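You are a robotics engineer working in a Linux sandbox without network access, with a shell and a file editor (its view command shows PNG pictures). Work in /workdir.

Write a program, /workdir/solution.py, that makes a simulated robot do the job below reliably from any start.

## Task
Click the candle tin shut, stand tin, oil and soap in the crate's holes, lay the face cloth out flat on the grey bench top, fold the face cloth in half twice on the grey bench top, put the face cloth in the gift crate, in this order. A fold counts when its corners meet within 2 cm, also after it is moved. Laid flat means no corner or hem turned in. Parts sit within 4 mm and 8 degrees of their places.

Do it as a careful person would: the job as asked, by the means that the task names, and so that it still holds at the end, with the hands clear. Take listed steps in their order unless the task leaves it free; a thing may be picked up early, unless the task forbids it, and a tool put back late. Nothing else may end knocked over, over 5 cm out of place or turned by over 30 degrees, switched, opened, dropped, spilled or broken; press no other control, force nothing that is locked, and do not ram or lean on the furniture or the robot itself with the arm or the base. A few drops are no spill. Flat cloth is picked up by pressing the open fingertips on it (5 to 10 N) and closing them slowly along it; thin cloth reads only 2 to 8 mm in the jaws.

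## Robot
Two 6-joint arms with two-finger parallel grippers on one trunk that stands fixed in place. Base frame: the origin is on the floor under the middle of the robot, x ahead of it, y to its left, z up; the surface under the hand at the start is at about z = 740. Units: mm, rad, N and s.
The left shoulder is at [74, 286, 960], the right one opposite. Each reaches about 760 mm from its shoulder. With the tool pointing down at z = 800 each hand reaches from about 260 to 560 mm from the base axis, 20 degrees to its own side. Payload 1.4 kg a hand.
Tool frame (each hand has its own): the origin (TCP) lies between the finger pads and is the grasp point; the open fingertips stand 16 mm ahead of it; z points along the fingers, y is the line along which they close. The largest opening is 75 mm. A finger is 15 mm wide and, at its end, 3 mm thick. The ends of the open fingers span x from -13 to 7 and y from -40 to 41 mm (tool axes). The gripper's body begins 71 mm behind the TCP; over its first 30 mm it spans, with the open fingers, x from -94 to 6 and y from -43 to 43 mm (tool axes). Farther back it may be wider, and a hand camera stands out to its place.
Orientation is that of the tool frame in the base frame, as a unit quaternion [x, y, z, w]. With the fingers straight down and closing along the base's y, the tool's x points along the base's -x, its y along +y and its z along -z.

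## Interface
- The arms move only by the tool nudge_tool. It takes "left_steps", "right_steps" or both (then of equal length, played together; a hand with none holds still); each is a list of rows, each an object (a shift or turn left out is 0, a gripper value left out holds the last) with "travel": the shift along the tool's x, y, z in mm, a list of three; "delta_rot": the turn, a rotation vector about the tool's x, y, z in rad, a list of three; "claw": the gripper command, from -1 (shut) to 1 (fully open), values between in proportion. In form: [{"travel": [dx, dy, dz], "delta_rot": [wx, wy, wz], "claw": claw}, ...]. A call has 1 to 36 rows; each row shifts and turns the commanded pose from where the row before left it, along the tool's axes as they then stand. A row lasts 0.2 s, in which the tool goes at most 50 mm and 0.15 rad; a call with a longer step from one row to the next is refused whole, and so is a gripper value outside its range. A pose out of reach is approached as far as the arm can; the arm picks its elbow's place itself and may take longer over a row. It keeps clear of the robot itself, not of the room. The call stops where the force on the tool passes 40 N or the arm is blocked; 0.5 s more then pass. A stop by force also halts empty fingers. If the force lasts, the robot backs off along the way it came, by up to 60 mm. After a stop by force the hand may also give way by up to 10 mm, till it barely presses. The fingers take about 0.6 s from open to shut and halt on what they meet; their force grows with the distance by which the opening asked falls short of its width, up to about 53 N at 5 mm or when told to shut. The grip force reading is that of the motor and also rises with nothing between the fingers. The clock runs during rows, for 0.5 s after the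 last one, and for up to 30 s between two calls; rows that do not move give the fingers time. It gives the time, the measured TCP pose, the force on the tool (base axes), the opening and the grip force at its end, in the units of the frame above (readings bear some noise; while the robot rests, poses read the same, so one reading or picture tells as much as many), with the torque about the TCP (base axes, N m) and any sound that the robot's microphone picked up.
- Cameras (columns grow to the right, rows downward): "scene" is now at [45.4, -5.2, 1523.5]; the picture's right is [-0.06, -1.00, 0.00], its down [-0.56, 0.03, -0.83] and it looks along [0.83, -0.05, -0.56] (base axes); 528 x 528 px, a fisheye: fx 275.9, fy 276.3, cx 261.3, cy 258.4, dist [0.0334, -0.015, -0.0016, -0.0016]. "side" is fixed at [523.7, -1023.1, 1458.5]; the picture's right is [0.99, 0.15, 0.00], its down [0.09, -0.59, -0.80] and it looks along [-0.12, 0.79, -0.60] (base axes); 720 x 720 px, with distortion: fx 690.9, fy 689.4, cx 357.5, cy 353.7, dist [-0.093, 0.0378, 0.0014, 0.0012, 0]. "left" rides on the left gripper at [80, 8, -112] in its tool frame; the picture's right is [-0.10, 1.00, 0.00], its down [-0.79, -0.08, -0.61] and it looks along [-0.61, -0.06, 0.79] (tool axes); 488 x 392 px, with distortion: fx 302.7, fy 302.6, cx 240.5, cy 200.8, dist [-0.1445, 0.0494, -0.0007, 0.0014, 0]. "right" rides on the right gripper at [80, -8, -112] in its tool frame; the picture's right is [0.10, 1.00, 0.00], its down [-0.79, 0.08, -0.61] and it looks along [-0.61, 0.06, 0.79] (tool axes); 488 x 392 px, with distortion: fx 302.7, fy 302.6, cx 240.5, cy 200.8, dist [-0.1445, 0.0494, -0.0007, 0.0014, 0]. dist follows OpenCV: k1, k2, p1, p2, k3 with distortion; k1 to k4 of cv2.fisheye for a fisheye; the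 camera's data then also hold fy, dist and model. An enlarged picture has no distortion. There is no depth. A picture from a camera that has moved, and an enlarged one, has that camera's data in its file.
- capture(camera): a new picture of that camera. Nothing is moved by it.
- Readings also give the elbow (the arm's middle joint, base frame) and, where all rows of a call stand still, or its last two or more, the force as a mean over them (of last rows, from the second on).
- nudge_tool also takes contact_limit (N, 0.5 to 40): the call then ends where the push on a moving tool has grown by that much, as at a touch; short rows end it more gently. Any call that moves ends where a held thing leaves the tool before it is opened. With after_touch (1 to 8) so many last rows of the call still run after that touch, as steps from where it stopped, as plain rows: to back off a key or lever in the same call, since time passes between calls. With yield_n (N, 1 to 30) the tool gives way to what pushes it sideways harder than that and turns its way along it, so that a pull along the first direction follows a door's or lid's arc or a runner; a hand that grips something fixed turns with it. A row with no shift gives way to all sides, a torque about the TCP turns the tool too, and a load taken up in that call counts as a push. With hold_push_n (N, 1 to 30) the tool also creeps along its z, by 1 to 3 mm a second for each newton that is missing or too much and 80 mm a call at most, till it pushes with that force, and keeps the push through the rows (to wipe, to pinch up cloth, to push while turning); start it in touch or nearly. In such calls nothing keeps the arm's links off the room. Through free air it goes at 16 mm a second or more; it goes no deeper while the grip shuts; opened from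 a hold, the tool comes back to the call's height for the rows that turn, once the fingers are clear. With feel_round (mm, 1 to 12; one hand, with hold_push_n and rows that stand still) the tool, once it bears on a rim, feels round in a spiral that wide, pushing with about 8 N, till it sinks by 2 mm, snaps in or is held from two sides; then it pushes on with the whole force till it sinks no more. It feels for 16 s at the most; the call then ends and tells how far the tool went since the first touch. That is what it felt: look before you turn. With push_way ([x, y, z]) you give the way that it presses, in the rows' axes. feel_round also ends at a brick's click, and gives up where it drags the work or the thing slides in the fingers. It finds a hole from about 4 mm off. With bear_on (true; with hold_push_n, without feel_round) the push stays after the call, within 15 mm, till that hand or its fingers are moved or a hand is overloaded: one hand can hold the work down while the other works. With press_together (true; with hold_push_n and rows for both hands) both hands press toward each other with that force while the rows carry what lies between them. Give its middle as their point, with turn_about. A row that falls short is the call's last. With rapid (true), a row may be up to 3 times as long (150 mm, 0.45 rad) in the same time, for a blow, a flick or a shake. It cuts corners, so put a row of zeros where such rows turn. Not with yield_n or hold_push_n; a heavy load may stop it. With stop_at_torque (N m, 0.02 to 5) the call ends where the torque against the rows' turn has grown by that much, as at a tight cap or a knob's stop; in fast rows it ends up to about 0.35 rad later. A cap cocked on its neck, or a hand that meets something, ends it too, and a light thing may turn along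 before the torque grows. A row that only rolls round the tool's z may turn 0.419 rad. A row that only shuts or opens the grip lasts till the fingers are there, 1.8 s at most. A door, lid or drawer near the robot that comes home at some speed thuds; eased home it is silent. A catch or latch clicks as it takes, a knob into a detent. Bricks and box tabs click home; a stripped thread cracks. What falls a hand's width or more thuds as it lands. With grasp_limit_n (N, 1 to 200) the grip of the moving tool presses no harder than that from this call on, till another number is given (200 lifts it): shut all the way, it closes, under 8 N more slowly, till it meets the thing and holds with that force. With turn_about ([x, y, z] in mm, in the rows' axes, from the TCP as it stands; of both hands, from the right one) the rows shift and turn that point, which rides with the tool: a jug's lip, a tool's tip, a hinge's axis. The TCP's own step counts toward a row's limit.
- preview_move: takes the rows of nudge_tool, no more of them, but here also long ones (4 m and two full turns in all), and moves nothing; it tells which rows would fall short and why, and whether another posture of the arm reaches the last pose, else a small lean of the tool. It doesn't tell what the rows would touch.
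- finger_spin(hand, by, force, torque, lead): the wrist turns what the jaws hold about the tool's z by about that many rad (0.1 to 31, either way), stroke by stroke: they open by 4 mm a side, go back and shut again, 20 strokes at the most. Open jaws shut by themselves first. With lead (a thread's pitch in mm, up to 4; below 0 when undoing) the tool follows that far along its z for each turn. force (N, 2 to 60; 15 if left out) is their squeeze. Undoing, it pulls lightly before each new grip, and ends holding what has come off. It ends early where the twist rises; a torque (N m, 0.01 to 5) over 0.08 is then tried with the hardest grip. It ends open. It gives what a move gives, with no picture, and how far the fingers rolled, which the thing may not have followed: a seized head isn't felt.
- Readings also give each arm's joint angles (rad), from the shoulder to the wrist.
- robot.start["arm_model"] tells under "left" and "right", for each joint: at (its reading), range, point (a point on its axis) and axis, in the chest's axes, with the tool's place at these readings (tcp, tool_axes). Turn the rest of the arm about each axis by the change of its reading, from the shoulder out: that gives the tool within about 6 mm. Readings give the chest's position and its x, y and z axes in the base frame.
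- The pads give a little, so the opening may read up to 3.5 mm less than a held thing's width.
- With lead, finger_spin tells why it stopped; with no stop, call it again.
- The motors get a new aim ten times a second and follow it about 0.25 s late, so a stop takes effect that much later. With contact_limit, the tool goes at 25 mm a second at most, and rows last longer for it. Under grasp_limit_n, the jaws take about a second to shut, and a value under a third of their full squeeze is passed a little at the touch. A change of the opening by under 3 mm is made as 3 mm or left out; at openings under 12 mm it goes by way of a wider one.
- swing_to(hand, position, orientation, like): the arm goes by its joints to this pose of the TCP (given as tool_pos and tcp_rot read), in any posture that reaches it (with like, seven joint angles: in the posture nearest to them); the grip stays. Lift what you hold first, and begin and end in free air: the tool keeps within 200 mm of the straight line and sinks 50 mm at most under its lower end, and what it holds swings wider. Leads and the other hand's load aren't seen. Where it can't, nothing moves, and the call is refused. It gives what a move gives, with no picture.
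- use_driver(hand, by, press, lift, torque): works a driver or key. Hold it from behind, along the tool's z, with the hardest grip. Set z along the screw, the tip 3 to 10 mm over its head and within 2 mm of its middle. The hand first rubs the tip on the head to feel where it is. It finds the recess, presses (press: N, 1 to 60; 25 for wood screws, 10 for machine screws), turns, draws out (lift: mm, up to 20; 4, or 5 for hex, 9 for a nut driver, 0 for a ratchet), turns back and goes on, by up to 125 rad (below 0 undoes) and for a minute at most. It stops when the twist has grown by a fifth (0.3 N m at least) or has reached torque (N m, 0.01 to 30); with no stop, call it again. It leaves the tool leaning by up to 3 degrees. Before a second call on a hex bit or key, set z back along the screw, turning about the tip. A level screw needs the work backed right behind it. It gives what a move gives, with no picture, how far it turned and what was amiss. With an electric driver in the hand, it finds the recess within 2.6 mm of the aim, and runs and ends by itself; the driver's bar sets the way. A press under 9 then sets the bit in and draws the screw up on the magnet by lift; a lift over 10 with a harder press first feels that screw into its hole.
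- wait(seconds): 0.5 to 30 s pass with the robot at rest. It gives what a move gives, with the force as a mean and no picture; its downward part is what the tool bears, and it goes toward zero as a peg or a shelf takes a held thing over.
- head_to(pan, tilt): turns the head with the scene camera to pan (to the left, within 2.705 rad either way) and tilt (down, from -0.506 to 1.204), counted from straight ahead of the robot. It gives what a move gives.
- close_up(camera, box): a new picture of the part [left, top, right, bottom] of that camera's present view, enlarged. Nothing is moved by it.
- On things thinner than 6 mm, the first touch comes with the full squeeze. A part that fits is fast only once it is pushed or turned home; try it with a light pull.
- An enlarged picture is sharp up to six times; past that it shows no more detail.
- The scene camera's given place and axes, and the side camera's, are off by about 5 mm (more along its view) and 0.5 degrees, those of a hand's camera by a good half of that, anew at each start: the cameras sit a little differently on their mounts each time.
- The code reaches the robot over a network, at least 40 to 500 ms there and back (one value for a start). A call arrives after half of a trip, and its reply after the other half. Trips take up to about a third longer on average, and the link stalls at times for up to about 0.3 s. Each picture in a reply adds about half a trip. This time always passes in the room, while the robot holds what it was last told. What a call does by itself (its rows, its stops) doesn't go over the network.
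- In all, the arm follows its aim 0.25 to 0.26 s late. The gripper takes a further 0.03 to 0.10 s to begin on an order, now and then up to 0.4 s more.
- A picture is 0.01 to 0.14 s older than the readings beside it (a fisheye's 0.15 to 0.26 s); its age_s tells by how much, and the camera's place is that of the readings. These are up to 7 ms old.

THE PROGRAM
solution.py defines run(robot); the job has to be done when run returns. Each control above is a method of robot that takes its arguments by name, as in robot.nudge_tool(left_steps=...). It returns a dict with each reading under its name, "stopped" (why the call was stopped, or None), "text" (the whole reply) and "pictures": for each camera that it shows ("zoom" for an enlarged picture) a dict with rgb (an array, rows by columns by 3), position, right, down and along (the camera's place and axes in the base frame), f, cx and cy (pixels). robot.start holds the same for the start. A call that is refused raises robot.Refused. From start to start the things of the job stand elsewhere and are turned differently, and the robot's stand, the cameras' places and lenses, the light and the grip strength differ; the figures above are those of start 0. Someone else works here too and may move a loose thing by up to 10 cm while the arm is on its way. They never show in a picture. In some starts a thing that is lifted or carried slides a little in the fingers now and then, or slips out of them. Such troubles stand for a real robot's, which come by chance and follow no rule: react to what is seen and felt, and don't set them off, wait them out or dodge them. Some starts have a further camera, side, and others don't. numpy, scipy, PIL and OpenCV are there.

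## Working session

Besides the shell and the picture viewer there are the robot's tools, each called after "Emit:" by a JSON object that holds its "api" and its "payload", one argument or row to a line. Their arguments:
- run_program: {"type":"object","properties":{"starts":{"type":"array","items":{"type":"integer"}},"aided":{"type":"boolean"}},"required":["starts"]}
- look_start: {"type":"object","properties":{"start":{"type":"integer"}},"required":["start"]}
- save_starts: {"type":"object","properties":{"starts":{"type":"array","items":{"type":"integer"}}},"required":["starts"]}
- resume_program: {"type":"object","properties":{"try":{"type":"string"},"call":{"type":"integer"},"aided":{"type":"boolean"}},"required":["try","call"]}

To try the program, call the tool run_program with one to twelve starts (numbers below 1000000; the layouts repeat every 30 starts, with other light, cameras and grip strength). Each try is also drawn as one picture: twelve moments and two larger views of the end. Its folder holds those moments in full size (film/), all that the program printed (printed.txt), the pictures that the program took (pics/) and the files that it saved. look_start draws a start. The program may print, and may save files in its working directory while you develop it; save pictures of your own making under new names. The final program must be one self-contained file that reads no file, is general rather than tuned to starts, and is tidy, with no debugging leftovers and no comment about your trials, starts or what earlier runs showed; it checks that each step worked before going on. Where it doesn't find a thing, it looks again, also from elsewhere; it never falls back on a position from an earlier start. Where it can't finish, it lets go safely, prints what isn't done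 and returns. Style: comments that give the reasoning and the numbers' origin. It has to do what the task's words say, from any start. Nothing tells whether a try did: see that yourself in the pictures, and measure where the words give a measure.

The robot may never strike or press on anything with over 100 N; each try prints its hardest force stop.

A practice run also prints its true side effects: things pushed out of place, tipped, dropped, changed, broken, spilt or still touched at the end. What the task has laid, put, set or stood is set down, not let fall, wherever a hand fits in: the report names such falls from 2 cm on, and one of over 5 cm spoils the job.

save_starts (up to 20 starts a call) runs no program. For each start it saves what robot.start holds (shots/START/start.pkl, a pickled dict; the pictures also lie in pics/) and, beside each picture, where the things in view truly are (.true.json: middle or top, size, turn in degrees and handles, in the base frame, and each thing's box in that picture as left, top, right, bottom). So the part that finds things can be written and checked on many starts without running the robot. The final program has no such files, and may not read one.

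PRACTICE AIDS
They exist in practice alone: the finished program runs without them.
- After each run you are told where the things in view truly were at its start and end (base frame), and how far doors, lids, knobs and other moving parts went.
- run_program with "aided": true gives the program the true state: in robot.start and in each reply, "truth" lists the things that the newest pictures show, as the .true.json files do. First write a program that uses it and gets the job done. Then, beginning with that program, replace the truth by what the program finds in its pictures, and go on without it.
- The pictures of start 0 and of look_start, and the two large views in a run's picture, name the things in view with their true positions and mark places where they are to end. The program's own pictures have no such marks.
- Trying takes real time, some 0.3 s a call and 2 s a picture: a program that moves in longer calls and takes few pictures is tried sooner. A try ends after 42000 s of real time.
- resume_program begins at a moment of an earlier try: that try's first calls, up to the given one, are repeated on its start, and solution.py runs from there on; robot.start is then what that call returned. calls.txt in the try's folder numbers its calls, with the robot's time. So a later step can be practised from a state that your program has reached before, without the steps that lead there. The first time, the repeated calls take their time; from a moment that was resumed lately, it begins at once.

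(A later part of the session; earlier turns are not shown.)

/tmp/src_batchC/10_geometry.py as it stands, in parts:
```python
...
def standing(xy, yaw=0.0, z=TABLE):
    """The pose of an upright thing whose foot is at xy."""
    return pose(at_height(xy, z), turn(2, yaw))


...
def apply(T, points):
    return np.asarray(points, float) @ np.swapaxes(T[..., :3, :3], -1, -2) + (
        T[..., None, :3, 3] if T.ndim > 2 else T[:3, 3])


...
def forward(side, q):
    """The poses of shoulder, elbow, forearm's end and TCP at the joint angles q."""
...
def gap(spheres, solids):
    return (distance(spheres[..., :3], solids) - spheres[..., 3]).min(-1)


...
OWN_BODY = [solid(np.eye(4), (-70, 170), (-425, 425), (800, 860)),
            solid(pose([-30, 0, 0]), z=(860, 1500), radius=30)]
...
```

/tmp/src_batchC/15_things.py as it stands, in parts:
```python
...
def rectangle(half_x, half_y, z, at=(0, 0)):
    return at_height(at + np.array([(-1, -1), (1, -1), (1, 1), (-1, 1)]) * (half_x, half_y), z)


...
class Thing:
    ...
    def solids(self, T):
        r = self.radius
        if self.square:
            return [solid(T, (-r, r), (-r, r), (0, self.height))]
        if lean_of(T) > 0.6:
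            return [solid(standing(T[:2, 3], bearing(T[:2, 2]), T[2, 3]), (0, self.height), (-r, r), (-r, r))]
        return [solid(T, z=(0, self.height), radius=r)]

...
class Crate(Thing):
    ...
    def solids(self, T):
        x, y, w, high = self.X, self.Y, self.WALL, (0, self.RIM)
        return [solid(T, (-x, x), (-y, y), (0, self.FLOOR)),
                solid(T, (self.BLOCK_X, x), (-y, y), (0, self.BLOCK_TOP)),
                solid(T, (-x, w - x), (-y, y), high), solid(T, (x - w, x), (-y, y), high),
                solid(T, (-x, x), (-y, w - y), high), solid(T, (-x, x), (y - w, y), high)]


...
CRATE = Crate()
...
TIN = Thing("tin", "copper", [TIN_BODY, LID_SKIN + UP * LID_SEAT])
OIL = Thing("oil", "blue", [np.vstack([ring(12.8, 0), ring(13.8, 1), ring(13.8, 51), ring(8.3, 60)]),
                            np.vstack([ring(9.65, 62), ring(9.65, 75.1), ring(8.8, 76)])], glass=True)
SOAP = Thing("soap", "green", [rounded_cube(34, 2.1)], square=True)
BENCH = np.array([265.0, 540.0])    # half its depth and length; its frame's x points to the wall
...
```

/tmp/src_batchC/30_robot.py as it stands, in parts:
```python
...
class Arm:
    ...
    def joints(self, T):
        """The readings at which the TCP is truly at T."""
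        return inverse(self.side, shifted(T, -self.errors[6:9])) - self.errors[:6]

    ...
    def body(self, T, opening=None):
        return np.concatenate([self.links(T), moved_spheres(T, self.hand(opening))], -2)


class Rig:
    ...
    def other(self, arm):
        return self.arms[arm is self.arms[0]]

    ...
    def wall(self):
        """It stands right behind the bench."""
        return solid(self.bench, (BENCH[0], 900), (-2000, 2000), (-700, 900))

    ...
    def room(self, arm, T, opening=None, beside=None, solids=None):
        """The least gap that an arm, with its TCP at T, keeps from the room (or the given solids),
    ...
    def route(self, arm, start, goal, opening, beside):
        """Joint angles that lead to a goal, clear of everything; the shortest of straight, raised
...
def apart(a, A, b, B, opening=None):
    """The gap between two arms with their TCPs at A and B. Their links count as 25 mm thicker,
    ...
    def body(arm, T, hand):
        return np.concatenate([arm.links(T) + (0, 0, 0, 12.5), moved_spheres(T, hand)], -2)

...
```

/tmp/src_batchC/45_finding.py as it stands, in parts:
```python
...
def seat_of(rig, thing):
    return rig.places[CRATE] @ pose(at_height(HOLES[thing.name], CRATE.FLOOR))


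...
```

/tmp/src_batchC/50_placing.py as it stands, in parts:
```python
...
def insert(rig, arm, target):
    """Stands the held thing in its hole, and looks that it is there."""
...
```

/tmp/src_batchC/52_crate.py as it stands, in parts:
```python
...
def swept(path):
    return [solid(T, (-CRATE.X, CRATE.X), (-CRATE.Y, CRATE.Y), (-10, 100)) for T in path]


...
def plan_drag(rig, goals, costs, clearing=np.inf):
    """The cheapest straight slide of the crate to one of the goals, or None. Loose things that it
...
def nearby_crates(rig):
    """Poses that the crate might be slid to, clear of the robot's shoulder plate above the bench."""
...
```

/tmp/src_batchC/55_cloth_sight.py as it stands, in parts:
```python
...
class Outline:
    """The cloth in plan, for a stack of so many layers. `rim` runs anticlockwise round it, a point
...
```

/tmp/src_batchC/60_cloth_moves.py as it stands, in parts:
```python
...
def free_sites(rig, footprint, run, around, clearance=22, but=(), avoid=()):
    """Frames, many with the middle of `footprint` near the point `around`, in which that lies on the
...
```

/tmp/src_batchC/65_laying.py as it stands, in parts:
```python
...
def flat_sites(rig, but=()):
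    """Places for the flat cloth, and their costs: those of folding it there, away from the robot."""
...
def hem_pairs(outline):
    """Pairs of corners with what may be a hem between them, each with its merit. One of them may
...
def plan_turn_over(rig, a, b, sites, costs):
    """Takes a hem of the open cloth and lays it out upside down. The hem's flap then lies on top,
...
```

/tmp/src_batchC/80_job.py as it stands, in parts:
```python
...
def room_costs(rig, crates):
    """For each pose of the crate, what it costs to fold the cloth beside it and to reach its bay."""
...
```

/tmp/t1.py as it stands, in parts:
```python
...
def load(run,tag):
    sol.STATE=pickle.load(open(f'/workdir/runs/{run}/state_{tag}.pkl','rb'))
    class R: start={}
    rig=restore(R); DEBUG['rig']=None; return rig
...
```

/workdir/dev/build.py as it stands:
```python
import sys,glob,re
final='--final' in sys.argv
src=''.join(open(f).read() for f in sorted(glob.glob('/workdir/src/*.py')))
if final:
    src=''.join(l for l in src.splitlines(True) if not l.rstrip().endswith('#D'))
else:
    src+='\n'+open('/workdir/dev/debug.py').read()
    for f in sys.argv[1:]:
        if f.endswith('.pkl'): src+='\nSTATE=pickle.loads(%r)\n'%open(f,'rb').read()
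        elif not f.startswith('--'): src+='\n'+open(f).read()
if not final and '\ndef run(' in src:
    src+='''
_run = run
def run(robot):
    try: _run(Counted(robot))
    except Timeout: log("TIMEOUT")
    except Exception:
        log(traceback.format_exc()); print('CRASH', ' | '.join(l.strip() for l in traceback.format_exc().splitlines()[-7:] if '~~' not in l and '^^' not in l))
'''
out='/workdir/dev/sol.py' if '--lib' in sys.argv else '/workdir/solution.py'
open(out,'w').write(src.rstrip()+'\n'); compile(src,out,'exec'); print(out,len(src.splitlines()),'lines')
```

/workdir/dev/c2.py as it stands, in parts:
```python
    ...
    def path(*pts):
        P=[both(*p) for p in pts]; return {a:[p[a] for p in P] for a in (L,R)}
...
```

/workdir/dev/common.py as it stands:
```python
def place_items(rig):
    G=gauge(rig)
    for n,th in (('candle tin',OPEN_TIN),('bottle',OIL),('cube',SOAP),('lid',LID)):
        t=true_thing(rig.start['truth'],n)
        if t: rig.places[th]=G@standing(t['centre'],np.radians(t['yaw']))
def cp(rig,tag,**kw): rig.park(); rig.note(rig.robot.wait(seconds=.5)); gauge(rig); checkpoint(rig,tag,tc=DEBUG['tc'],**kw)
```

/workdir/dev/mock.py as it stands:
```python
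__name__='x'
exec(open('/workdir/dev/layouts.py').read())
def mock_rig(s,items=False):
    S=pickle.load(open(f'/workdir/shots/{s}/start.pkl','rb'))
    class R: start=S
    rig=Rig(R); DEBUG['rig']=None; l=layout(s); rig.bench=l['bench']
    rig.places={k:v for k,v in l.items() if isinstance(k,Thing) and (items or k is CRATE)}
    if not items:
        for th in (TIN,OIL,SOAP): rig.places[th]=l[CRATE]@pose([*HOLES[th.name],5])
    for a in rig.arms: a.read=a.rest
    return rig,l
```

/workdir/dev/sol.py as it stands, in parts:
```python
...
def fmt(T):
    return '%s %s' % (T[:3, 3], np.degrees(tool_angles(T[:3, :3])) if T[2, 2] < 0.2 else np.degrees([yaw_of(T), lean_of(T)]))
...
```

```bash
cd /workdir; ls runs/042_start318/dbg | sed -n '60,110p' | tr '\n' ' '; grep -n "def trace" -A22 dev/common.py; grep -n "def restore" -A16 dev/common.py; grep -n "def look_at_cloth" -A32 src/55_cloth_sight.py; tail -12 runs/042_start318/log.txt | cut -c1-200
```

```text
060_crate.jpg 061_crate.jpg 062_crate.jpg 063_oil.jpg 064_oil.jpg 065_crate.jpg 066_soap.jpg 067_soap.jpg 068_soap.jpg 069_soap.jpg 070_soap.jpg 071_soap.jpg 072_soap.jpg 073_crate.jpg 074_soap.jpg 075_soap.jpg 076_soap.jpg 077_soap.jpg 078_soap.jpg 079_soap.jpg 080_soap.jpg 081_crate.jpg 082_crate.jpg 083_crate.jpg 084_crate.jpg 085_crate.jpg 086_crate.jpg 087_crate.jpg 088_crate.jpg 089_crate.jpg 090_soap.jpg 091_soap.jpg 092_soap.jpg 093_crate.jpg 094_crate.jpg 095_crate.jpg 096_crate.jpg 097_crate.jpg 098_crate.jpg 099_soap.jpg 100_soap.jpg 101_crate.jpg 102_crate.jpg 103_crate.jpg 104_crate.jpg 105_crate.jpg 106_crate.jpg 107_cloth.jpg 107_cloth.pkl 108_cloth.jpg 108_cloth.pkl 135:def look_at_cloth(rig, layers=1, floor=TABLE):
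136-    """The cloth's outline, with both arms out of the way."""
137-    rig.park()
138-    rough = Outline(rig.overview())
139-    low, high = rough.rim.min(0), rough.rim.max(0)
140-    outline = Outline(rig.close_view(at_height((low + high) / 2, TABLE), norm(rough.rim - (low + high) / 2).max() + 45),
141-                      layers, floor)
142-    rig.cloth = outline.solids()
143-    show_cloth(rig, outline)  #D
144-    return outline
145-
146-
147-def lying_corner(view, guess, ahead, aside, top=LAYER):
148-    """Where a corner that lies on the bench is, within 25 mm of a guess. `ahead` and `aside` point out
149-    of the cloth across its two edges, and `top` is its thickness. A hidden edge stays as guessed."""
150-    mask, corner, steps = cloth_mask(view), np.array(guess, float), np.arange(-25, 25, 0.5)
151-    for out, along in ((ahead, aside), (aside, ahead)) * 2:
152-        # An edge that faces the camera shows its foot against the bench, one that faces away its top.
153-        z = TABLE + (1.0 if (view.eye[:2] - corner) @ out > 0 else top)
154-        across = corner - np.arange(6, 34, 3)[:, None, None] * along + steps[:, None] * out
155-        pixels = view.pixels(at_height(across, z))
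156-        cloth = view.sample(mask, pixels) > 0.5
157-        bench = (view.sample(view.screened, pixels) == 0) & view.within(pixels) & ~cloth
158-        ends = [np.nonzero(row)[0][-1] for row in cloth if row.any()]
159-        ends = [k for k, row in zip(ends, bench[cloth.any(1)]) if row[k + 1:k + 7].sum() == 6]
160-        if len(ends) >= 3:
161-            corner += out * np.percentile(steps[ends], 70)      # of staggered layers, the outermost
162-    return corner
163-
164-
165-def top_corner(view, envelope, ahead, aside, top):
166-    """The corner of a stack's top layer, which lies `top` above the bench and up to 40 mm within
167-    the corner of the whole stack. It is evenly lit, and shades what lies beside it."""
1231.2 trouble the crate cannot be slid to a better place
1231.2 crate [692.1 -44.8 740. ] [-142.8    0. ] 0.89 moved [-0.1 -0. ]
1231.2 trouble the crate cannot be slid to a better place
1231.2 crate [692.1 -44.8 740. ] [-142.8    0. ] 0.89 moved [-0. -0.]
1231.2 trouble the crate cannot be slid to a better place
1231.2 crate [692.1 -44.8 740. ] [-142.8    0. ] 0.89 moved [-0. -0.]
1231.2 trouble the crate cannot be slid to a better place
1231.2 crate [692.1 -44.8 740. ] [-142.8    0. ] 0.89 moved [0. 0.]
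1231.2 trouble the crate cannot be slid to a better place
1231.2 crate [692.1 -44.8 740. ] [-142.8    0. ] 0.89 moved [-0. -0.]
1231.2 trouble the crate cannot be slid to a better place
1231.2 trouble the crate is not back in its place
```

View /workdir/runs/042_start318/film.png

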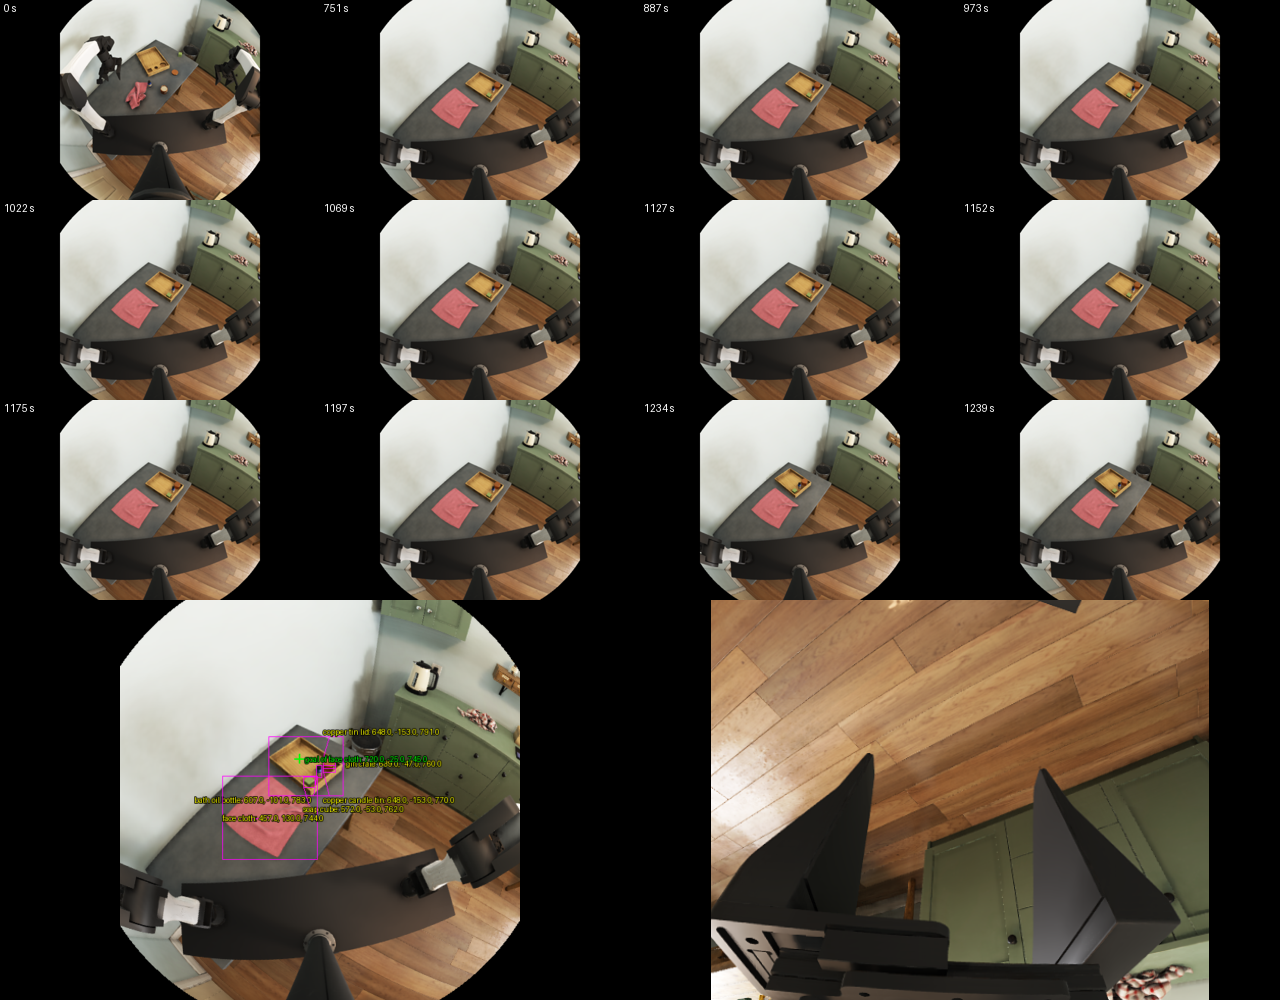

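```bash
cd /workdir; python3 dev/build.py --lib; ls runs/042_start318/dbg | grep cloth.pkl | head -5; grep -n "def restore" -B2 -A18 dev/*.py | head -50; cat > /tmp/r1.py <<'E'
import sys; sys.path.insert(0,'/tmp'); sys.path.insert(0,'/workdir/dev')
from t1 import *
import y1,glob,time
np.set_printoptions(precision=2,suppress=True)
rig=load('042_start318','filled2')
rig.places[CRATE]=standing((629,-150),np.radians(-138.5))
for t in (TIN,OIL,SOAP): rig.places[t]=seat_of(rig,t)
d,v=y1.load(sorted(glob.glob('/workdir/runs/042_start318/dbg/*cloth.pkl'))[4]); o=Outline(v); rig.cloth=o.solids()
for a in rig.arms: a.read=forward(a.side,a.joints(a.rest))[-1]
sites,costs=flat_sites(rig)
P=sorted(hem_pairs(o),key=lambda p:-p[0])
for m,a,b in P:
    c=plan_turn_over(rig,a,b,sites,costs)
    print(m,a.xy,b.xy,bool(c))
    if c:
        for arm in rig.arms:
            g=c.down[arm][0]; t=time.time(); q=rig.route(arm,arm.T,g,36,rig.other(arm).rest)
            print(arm.name,fmt(g),arm.joints(g),'room',rig.room(arm,g,36),q is not None,time.time()-t, 'rest room',rig.room(arm,arm.rest,36),'wall',gap(arm.body(g,36),[rig.wall()]), arm.joints(arm.rest))
            print(' with other there',rig.route(arm,arm.T,g,36,c.down[rig.other(arm)][0]) is not None, apart(arm,g,rig.other(arm),c.down[rig.other(arm)][0],36))
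E
python3 /tmp/r1.py
```

```text
/workdir/dev/sol.py 2993 lines
107_cloth.pkl
108_cloth.pkl
109_cloth.pkl
110_cloth.pkl
111_cloth.pkl
dev/debug.py-43-             more={k: v for k, v in rig.__dict__.items() if k in ('crate_home','tin_shut','lid_on','heard')})
dev/debug.py-44-    pickle.dump(S, open('state_%s.pkl' % tag, 'wb')); log('CHECKPOINT', tag, 'call', rig.robot.n)
dev/debug.py:45:def restore(robot):
dev/debug.py-46-    rig = Rig.__new__(Rig); rig.heard=''; rig.crate_home=None; rig.trouble=None; rig.chance=np.random.default_rng(0); S = STATE; rig.robot = robot; rig.arms = []
dev/debug.py-47-    for d in S['arms']:
dev/debug.py-48-        a = Arm.__new__(Arm); a.__dict__.update(Arm(d['name'], d['side']).__dict__ if 0 else {}); a.balks = 0; a.limits = []; a.__dict__.update(d); a.lens = d.get('lens'); a.held = all_things().get(d['held']); rig.arms.append(a)
dev/debug.py-49-    for a in rig.arms:
dev/debug.py-50-        if a.lens: a.lens['rgb'] = np.zeros((392, 488, 3), np.uint8)
dev/debug.py-51-    rig.head_error, rig.bench, rig.cloth, rig.head_picture, rig.time = S['head_error'], S['bench'], S['cloth'], S['head_picture'], S['time']
dev/debug.py-52-    rig.head_picture['rgb'] = np.zeros((528, 528, 3), np.uint8); rig.__dict__.update(S.get('more', {}))
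dev/debug.py-53-    rig.places = {all_things()[k]: v for k, v in S['places'].items()}; rig.truth = None; rig.start = robot.start; DEBUG['rig'] = rig
dev/debug.py-54-    rig.__dict__.update(S['extra'].get('attrs', {}))
dev/debug.py-55-    return rig
dev/debug.py-56-SIDE_CAM = {}
dev/debug.py-57-def side_shot(rig, point, half, name='side'):
dev/debug.py-58-    if 'pic' not in SIDE_CAM: SIDE_CAM['pic'] = rig.picture('side')
dev/debug.py-59-    v = View(SIDE_CAM['pic'], camera_pose(SIDE_CAM['pic']))
dev/debug.py-60-    pic = rig.picture('side', v.box(np.asarray(point, float), half)); show(View(pic, camera_pose(pic)), np.zeros((0, 3)), 's_' + name)
dev/debug.py-61-def gauge(rig):
dev/debug.py-62-    if 'tc' not in DEBUG: DEBUG['tc'] = STATE['extra'].get('tc') if STATE else true_thing(rig.start.get('truth'), 'crate')
dev/debug.py-63-    tc = true_thing(rig.truth, 'crate') or DEBUG['tc']
--
dev/sol.py-1812-
dev/sol.py-1813-
dev/sol.py:1814:def restore_crate(rig):
dev/sol.py-1815-    """Slides the crate back to well within the 5 cm and 30 degrees allowed."""
dev/sol.py-1816-    for _ in range(7):
dev/sol.py-1817-        with rig.attempt():
dev/sol.py-1818-            look_round(rig, [])
dev/sol.py-1819-            home, crate = rig.crate_home, rig.places[CRATE]
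dev/sol.py-1820-            if norm((crate - home)[:3, 3]) < 25 and swerve(home, crate) < 0.25:
dev/sol.py-1821-                return
dev/sol.py-1822-            goals = np.concatenate([between(crate, home, 30)[15:], nearby_crates(rig)])
dev/sol.py-1823-            slide_crate(rig, goals, norm((goals - home)[:, :3, 3]) / 25 + 4 * swerve(home, goals))
dev/sol.py-1824-    raise Trouble("the crate is not back in its place")
dev/sol.py-1825-
dev/sol.py-1826-
dev/sol.py-1827-# -------------------------------------------------------- seeing the cloth
dev/sol.py-1828-CLOTH = 296.0                       # the length of its side, measured lying flat
dev/sol.py-1829-LAYER = 6.0                         # how much each layer adds to a stack's height
dev/sol.py-1830-
dev/sol.py-1831-# A corner of the outline: its place, the directions of the two edges that leave it (the cloth lies
dev/sol.py-1832-# anticlockwise of the first), their angle, how much it looks like a real one, and where it is on the rim.
--
dev/sol.py-2905-             more={k: v for k, v in rig.__dict__.items() if k in ('crate_home','tin_shut','lid_on','heard')})
dev/sol.py-2906-    pickle.dump(S, open('state_%s.pkl' % tag, 'wb')); log('CHECKPOINT', tag, 'call', rig.robot.n)
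dev/sol.py:2907:def restore(robot):
dev/sol.py-2908-    rig = Rig.__new__(Rig); rig.heard=''; rig.crate_home=None; rig.trouble=None; rig.chance=np.random.default_rng(0); S = STATE; rig.robot = robot; rig.arms = []
dev/sol.py-2909-    for d in S['arms']:
dev/sol.py-2910-        a = Arm.__new__(Arm); a.__dict__.update(Arm(d['name'], d['side']).__dict__ if 0 else {}); a.balks = 0; a.limits = []; a.__dict__.update(d); a.lens = d.get('lens'); a.held = all_things().get(d['held']); rig.arms.append(a)Traceback (most recent call last):
  File "/tmp/r1.py", line 2, in <module>
    from t1 import *
  File "/workdir/dev/t1.py", line 8, in <module>
    c=plan_corner_lay(rig,Corner(C[2,:2],heading(d-.78),heading(d+.78),1.57,1,0),home); t2=time.time()
TypeError: plan_corner_lay() missing 1 required positional argument: 'askew'
```

```bash
cd /workdir; cp /tmp/t1.py dev/ld.py; sed -i 's/from t1 import/from ld import/' /tmp/r1.py; python3 /tmp/r1.py
```

```text
1.6960511471432063 [458.06 340.3 ] [266.84 107.71] True
left [457.94 319.69 831.  ] [50.58 -0.    0.  ] [-0.12  0.73  1.43  0.99  1.57  0.76] room 7.740196374523634 False 0.5322363376617432 rest room 50.74421397656508 wall 7.740196374523634 [-1.37 -0.22  1.94  1.33  1.57  0.02]
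 with other there False 20.242500235986327
right [286.74 111.25 831.22] [50.57  2.25  0.42] [1.07 1.09 0.75 1.25 1.61 0.09] room 29.812809183517736 True 0.023437023162841797 rest room 50.52544446790732 wall 268.130786155215 [-1.38 -0.22  1.93  1.32  1.61 -0.08]
 with other there True 20.242500235986327
1.3664984403055964 [655.58 120.67] [458.06 340.3 ] False
-0.2975448869633462 [439.77 -65.01] [655.58 120.67] False
-1.9406620140472182 [266.84 107.71] [439.77 -65.01] False
```

```bash
cd /workdir; f(){ cut -c1-230 runs/042_start$1/log.txt | awk '{k=$0; sub(/^[^a-zA-Z]*/,"",k); if(k!=p) print; p=k}' | grep -v -e "^ *[0-9.]* crate \[" -e " hold " -e "seat crate" | sed -n "$2"; }; echo 319; f 319 '56,200p' | awk '!s[substr($0,8,40)]++' | head -32; ls runs/042_start309/dbg | sed -n '78,110p' | tr '\n' ' '; cat src/45_finding.py
```

```text
319
 298.1 pushed 2.00 [ 3.  -0.  -9.4] [ 0.  -0.2  3.4] snap
 307.3 transfer soap left [411.1 158.4 777.2] [-22.    8.6   0. ] -> [550.2 184.  782.2] [-58.4   8.6   0. ] 0.57
 314.3 locate soap [410.3 157.7 740.3] [-22.4   0. ] score 1.12 share 0.53
 321.5 gripped soap 33.00 off [ 0.3 -0.7 -0.9] [-0.5 -0.7 -0.1]
 334.2   aim [ 2.7 -2.4 -0.2] -1.73
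 337.8   aim [ 3.  -1.2  0. ] -0.47
 346.1 entered soap 3 [-1.3  6.3  6.4] [-2.1  2.1  0.7] 0.39 [ 3.2 -1.3  3.5]
 350.8 seated soap 0.76 [1.1 1.  1.8] 0.92
 357.7 CHECKPOINT filled2 call 205
 357.7 FILLED 1267.34
 357.7 room inf 3.18
 357.7 CLOTH area 0.28 sides [129. 245.  27. 210.] true 0.24 [ 98. 150. 225.  76.] 808.00
 357.7 trouble the cloth cannot be moved out of the way
 357.7 CLOTH area 0.28 sides [129. 246.  27. 209.] true 0.24 [ 98. 150. 225.  76.] 808.00
 357.7 CLOTH area 0.28 sides [128. 245.  25. 212.] true 0.24 [ 98. 150. 225.  76.] 808.00
 357.7 CLOTH area 0.28 sides [127. 247.  25. 211.] true 0.24 [ 98. 150. 225.  76.] 808.00
 357.7 CLOTH area 0.28 sides [129. 247.  25. 211.] true 0.24 [ 98. 150. 225.  76.] 808.00
 357.7 CYCLE 1555.02
 357.7 trouble there is no room on the bench for the cloth within both hands' reach
 357.7 CLOTH area 0.28 sides [130. 246.  25. 211.] true 0.24 [ 98. 150. 225.  76.] 808.00
 357.7 CLOTH area 0.28 sides [111. 242. 166.  97.] true 0.24 [ 98. 150. 225.  76.] 808.00
 357.7 CLOTH area 0.28 sides [129. 246. 149.  97.] true 0.24 [ 98. 150. 225.  76.] 808.00
 357.7 CLOTH area 0.28 sides [128. 246.  25. 211.] true 0.24 [ 98. 150. 225.  76.] 808.00
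 357.7 CYCLE 1849.86
 357.7 CLOTH area 0.28 sides [128. 245.  27. 211.] true 0.24 [ 98. 150. 225.  76.] 808.00
 357.7 CLOTH area 0.28 sides [127. 247. 150.  96.] true 0.24 [ 98. 150. 225.  76.] 808.00
 357.7 CLOTH area 0.28 sides [111. 240. 167.  97.] true 0.24 [ 98. 150. 225.  76.] 808.00
 357.7 CLOTH area 0.28 sides [129. 246.  25. 210.] true 0.24 [ 98. 150. 225.  76.] 808.00
 357.7 CYCLE 2189.15
 357.7 CLOTH area 0.28 sides [130. 245.  25. 211.] true 0.24 [ 98. 150. 225.  76.] 808.00
 357.7 CLOTH area 0.28 sides [128. 246. 153.  95.] true 0.24 [ 98. 150. 225.  76.] 808.00
 357.7 CLOTH area 0.28 sides [127. 246.  25. 212.] true 0.24 [ 98. 150. 225.  76.] 808.00
077_oil.jpg 078_oil.jpg 079_oil.jpg 080_crate.jpg 081_crate.jpg 082_crate.jpg 083_crate.jpg 084_crate.jpg 085_crate.jpg 086_crate.jpg 087_crate.jpg 088_crate.jpg 089_crate.jpg 090_crate.jpg 091_crate.jpg 092_crate.jpg 093_crate.jpg 094_crate.jpg 095_crate.jpg 096_crate.jpg 097_crate.jpg 098_crate.jpg 099_crate.jpg 100_crate.jpg 101_crate.jpg 102_crate.jpg 103_crate.jpg 

# ------------------------------------------------- finding the small things
LYING = pose(0 * UP, turn(1, np.pi / 2))
TURNED = np.array([15, 15, 0, 0, 0, 0.3])       # how a cube of unknown turn may be off
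PLACED = np.array([4, 4, 3, 0.015, 0.015, 0.03])        # how a known thing may be off for a hand's camera


def evidence_for(rig, view, thing):
    """+1 where a pixel has the thing's colour, -1 on the bare bench, 0 where it tells nothing."""
    found, per_mm = view.mask(thing.colour), view.focal[0] / (view.eye[2] - TABLE)
    if thing.colour == "copper":        # the crate's wood and the floor are of much the same colour
        crate = grown(view.silhouette(CRATE.bodies(rig.places[CRATE])), 2)
        found = np.where(crate, view.mask("dark copper"), found & view.over_bench(8))
    if thing in (OPEN_TIN, TIN, OIL):   # wax, labels and the bottle's cap
        trim = view.mask("cream") & view.over_bench(0) | view.mask("black") & (thing is OIL)
        found = found | (trim & grown(found, 25 * per_mm))
    others = [body for other, T in rig.places.items() if other is not thing and other.colour == thing.colour
              for body in other.bodies(T)]
    return 1.0 * (found & view.over_bench(60) & ~view.silhouette(others)) - view.mask("grey")


def postures(thing, xy, tipped=False):
    """The ways in which a thing may rest with its middle over xy."""
    if tipped:
        return [standing(xy, yaw, TABLE + thing.radius) @ LYING @ pose(-thing.middle) for yaw in np.arange(16) * np.pi / 8]
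    return [standing(xy, yaw) for yaw in ((0, 0.52, -0.52) if thing.square else (0,))]


def locate(rig, view, thing, guesses, reach, height=0.0, least=0.52):
    """The fit of a thing that rests within `reach` mm of one of the guesses, or None. Close up, its
    size also tells its height, which may seem off by `height` mm."""
    evidence = evidence_for(rig, view, thing)
    T, score = max((slide_onto(view, evidence, thing, T, reach) for T in guesses), key=lambda found: found[1])
    if score < 0.4:
        log("locate", thing.name, fmt(T), "score", score)  #D
        return None
    spread = (0, 15, 15, 0.3, 0, 0) if lean_of(T) > 0.6 else TURNED if thing.square else LEVEL
    spread = np.add(spread, height * np.r_[abs(T[2, :3]), 0, 0, 0])
    fit = fit_edges(view, thing, T, spread, rig.things(but=[thing]), evidence, 8)
    log("locate", thing.name, fmt(fit.T), "score", score, "share", fit.share)  #D
    merit = (fit.share + score) / 2
    return fit._replace(share=merit) if fit.share > 0.27 and merit > least else None


def sightings(rig, view, thing):
    """The middles of the largest patches of a thing's colour that are no other thing's."""
    found, _ = blobs(cv2.morphologyEx(np.uint8(evidence_for(rig, view, thing) > 0), cv2.MORPH_OPEN, np.ones((2, 2))))
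    spots = [(area, view.on_level(centre, TABLE + thing.height / 2)) for area, centre, _ in found[:4]]
    return [spot for area, spot in spots if area > 0.5 * (thing.radius * view.scale(spot)) ** 2]


def identify(rig, view, zoom, wanted):
    """Looks closely, by `zoom`, at each patch of the wanted things' colours and notes what it is.
    A thing counts as tipped over only if that fits clearly better."""
    for thing in wanted:
        for spot in [] if thing in rig.places else sightings(rig, view, thing):
            kinds = [kind for kind in wanted if kind.colour == thing.colour and kind not in rig.places]
            if not kinds or distance(spot, rig.things(but=[CRATE])) < 10:
                continue
            close = zoom(spot, 85)
            fits = []
            for kind, tipped in product(kinds, (False, True)):
                if not tipped or kind in (TIN, OIL) and max([0] + [merit for merit, _, _ in fits]) < 0.75:
                    fit = locate(rig, close, kind, postures(kind, spot, tipped), 35)
                    fits += [(fit.share - 0.1 * tipped, kind, fit.T)] if fit else []
            if fits:
                _, kind, T = max(fits, key=lambda found: found[0])
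                rig.places[kind] = T


def lookouts(rig, points):
    """Yields hands and poses from which the most of the points not yet seen show above the fingers."""
    rng, n, choices = np.random.default_rng(3), 1500, []
    for arm in rig.arms:
        way = rng.uniform(-1.2, 1.2, n)
        tcp = at_height(arm_base(arm.side)[:2] + rng.uniform(180, 520, (n, 1)) * heading(way), TABLE + rng.uniform(150, 280, n))
        T = pose(tcp, tool(way + rng.uniform(-1.9, 1.9, n), rng.uniform(-0.3, 0.3, n)))
        T = T[arm.slack(T) > 0.15]
        T = T[rig.room(arm, T, WIDE_OPEN, rig.other(arm).rest) > 35]
        local = apply(inv(T @ arm.mount), points)
        across, down = local[..., 0] / local[..., 2], local[..., 1] / local[..., 2]
        choices += zip([arm] * len(T), T, (abs(across) < 0.65) & (down > -0.52) & (down < 0) & (local[..., 2] > 0))
    unseen = np.ones(len(points), bool)
    for _ in range(6):
        arm, T, seen = max(choices, key=lambda choice: (choice[2] & unseen).sum())
        if (seen & unseen).any():
            unseen &= ~seen
            yield arm, T


def still_there(rig, view, thing):
    """Whether a thing is where it was; one that the view doesn't show is taken to be."""
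    T = rig.places[thing]
    corners = np.vstack(thing.bodies(T))
    if view.hidden(corners[::5], OWN_BODY + rig.things(but=[thing, CRATE])).mean() > 0.3:
        return True
    found, score = slide_onto(view, evidence_for(rig, view, thing), thing, T, 12)
    return score > 0.3 and norm((found - T)[:3, 3]) < 10


def track_crate(rig):
    """Notes where the crate now stands; what stands in its holes goes with it."""
    old = rig.places[CRATE]
    seated = [thing for thing in (TIN, OIL, SOAP) if is_seated(rig, thing)]
    kept = {thing: inv(old) @ rig.places.pop(thing) for thing in seated}
    try:
        view = rig.close_view(old[:3, 3], 230)
        evidence, contents = wood_evidence(view, 40), [s for thing, T in kept.items() for s in thing.solids(old @ T)]
        fit = fit_edges(view, CRATE, old, LEVEL, rig.things(but=[CRATE]) + contents + rig.cloth, evidence, 8)
        if fit.share < 0.6:
            fit = find_crate(rig, near=old)[0]
        rig.places[CRATE] = standing(fit.T[:2, 3], yaw_of(fit.T))
        log("crate", fmt(fit.T), fit.share, "moved", (fit.T - old)[:2, 3])  #D
    finally:
        rig.places.update({thing: rig.places[CRATE] @ T for thing, T in kept.items()})


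def seat_of(rig, thing):
    return rig.places[CRATE] @ pose(at_height(HOLES[thing.name], CRATE.FLOOR))


def is_seated(rig, thing):
    return thing.name in HOLES and thing in rig.places and norm((rig.places[thing] - seat_of(rig, thing))[:3, 3]) < 0.5


def shows_in_hole(rig, thing):
    """Whether the head sees a thing standing in its hole. Blue and green tell that by themselves.
    Copper is much like the wood, so there its share of matching edges and half that of its colour
    are added: they come to over 0.7 for a filled hole, and to under 0.57 for an empty one."""
    seat = seat_of(rig, thing)
    view = rig.close_view(seat[:3, 3], 200)
    found, colour = slide_onto(view, evidence_for(rig, view, thing), thing, seat, 9)
    fit = fit_edges(view, thing, seat, PLACED / 2, rig.things(but=[thing]), None, 3)
    log("in hole", thing.name, fit.share, colour, (found - seat)[:3, 3])  #D
    if thing is not TIN and colour > 0.33:
        return norm((found - seat)[:3, 3]) < 7
    return fit.share + colour / 2 > 0.6 and norm((fit.T - seat)[:3, 3]) < 6


def look_round(rig, wanted):
    """Brings the places of the crate and of the wanted things up to date, since someone may have
    moved them. What the head cannot see, the hands look for. Gives the things that are not found."""
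    rig.park()
    track_crate(rig)
    view = rig.overview()
    rig.cloth = Outline(view).solids()
    for thing in wanted:
        if thing in rig.places and not is_seated(rig, thing) and not still_there(rig, view, thing):
            del rig.places[thing]
    identify(rig, view, rig.close_view, wanted)
    rig.places.update({thing: seat_of(rig, thing) for thing in wanted
                       if thing.name in HOLES and thing not in rig.places and shows_in_hole(rig, thing)})
    if set(wanted) - set(rig.places):
        grid = np.stack(np.meshgrid(*[np.arange(30 - half, half - 20, 40) for half in BENCH]), -1).reshape(-1, 2)
        points = apply(rig.bench, at_height(grid, 5))
        points = points[np.min([norm(points - arm_base(side)) for side in (1, -1)], 0) < 780]
        sight = points + np.linspace(0.03, 0.3, 20)[:, None, None] * (view.eye - points)
        behind = distance(sight, OWN_BODY + rig.things() + rig.cloth).min(0) < 30
        for arm, T in lookouts(rig, points[behind]):
            rig.travel({arm: T, rig.other(arm): rig.other(arm).rest}, WIDE_OPEN)
            identify(rig, rig.hand_view(arm), lambda spot, half: rig.hand_close_view(arm, spot, half), wanted)
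            if not set(wanted) - set(rig.places):
                break
    return [thing for thing in wanted if thing not in rig.places]
```

View /workdir/runs/042_start319/film.png

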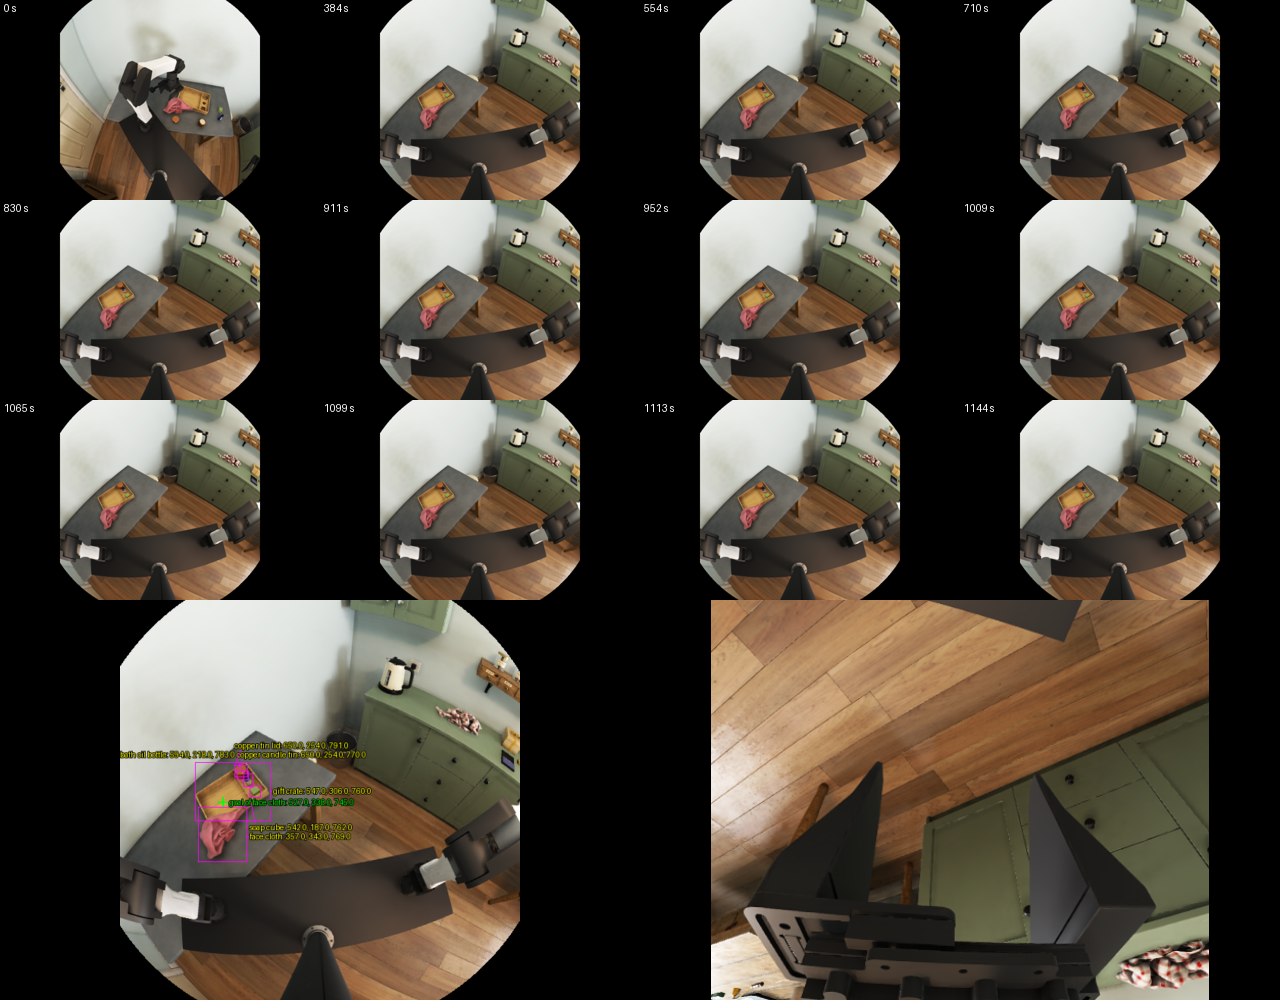

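```bash
cd /workdir; cat > /tmp/r2.py <<'E'
import sys; sys.path.insert(0,'/workdir/dev')
from ld import *
import y1,glob,time
np.set_printoptions(precision=2,suppress=True)
run=sys.argv[1]
rig=load(run,'filled2')
d,v=y1.load(sorted(glob.glob(f'/workdir/runs/{run}/dbg/*cloth.pkl'))[0]); o=Outline(v); rig.cloth=o.solids()
for a in rig.arms: a.read=forward(a.side,a.joints(a.rest))[-1]
t=time.time()
goals = np.concatenate([rig.places[CRATE][None], nearby_crates(rig)])
costs = room_costs(rig, goals); print(costs[0],costs.min(),np.isfinite(costs).sum(),time.time()-t)
for cl in (2.0,np.inf,0):
    dr=plan_drag(rig,goals,costs,cl); print(cl, dr and (dr.arm.name,fmt(dr.path[-1]),dr.cloth_met,dr.cost),time.time()-t)
dr=plan_drag(rig,goals,costs,2.0)
img=np.full((1100,1100,3),255,np.uint8); P=lambda p:np.int32(np.c_[700-np.atleast_2d(p)[:,1],1000-np.atleast_2d(p)[:,0]])
def poly(p,c): cv2.polylines(img,[P(p)],True,c,2)
poly(apply(rig.bench,rectangle(*BENCH,0)),(0,0,0)); poly(o.rim,(0,0,255))
for T in dr.path: poly(apply(T,rectangle(CRATE.X,CRATE.Y,0)),(0,160,220))
for s in OWN_BODY: poly(apply(standing(s[:2],s[2]),rectangle(max(s[3],5),max(s[4],5),0)),(120,120,120))
for c in o.corners: cv2.circle(img,tuple(P(c.xy)[0].tolist()),5,(255,0,0),-1)
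try: home = apply(flat_sites(rig)[0][0], (135, 0, 0))[:2]
except Trouble: home = apply(rig.bench, (0, 250, 0))[:2]
cv2.circle(img,tuple(P(home)[0].tolist()),8,(0,200,0),-1)
S=free_sites(rig, rectangle(100, 100, 0)[:, :2], [(140, -60), (140, 60)], home, avoid=swept(dr.path)); print(len(S))
for s in S[:300]: cv2.circle(img,tuple(P(s[:2,3])[0].tolist()),2,(200,0,200),-1)
cv2.imwrite('/workdir/dev/m1.png',img)
E
python3 /tmp/r2.py 042_start319; grep -n "OWN_BODY\b\|KEEP_OUT" src/10_geometry.py src/15_things.py | head
```

```text
inf 3.184254271854945 76 1.4888741970062256
2.0 ('left', '[364.92 564.6  740.  ] [-54.35   0.  ]', np.True_, np.float64(5.904836753097093)) 1.567535638809204
inf None 1.640066146850586
0 ('left', '[364.92 564.6  740.  ] [-54.35   0.  ]', np.True_, np.float64(3.9048367530970927)) 1.669816255569458
4
src/10_geometry.py:257:OWN_BODY = [solid(np.eye(4), (-70, 170), (-425, 425), (800, 860)),
src/10_geometry.py:262:KEEP_OUT = [solid(np.eye(4), (-65, 149), (-421, 421), (839, 857)),
```

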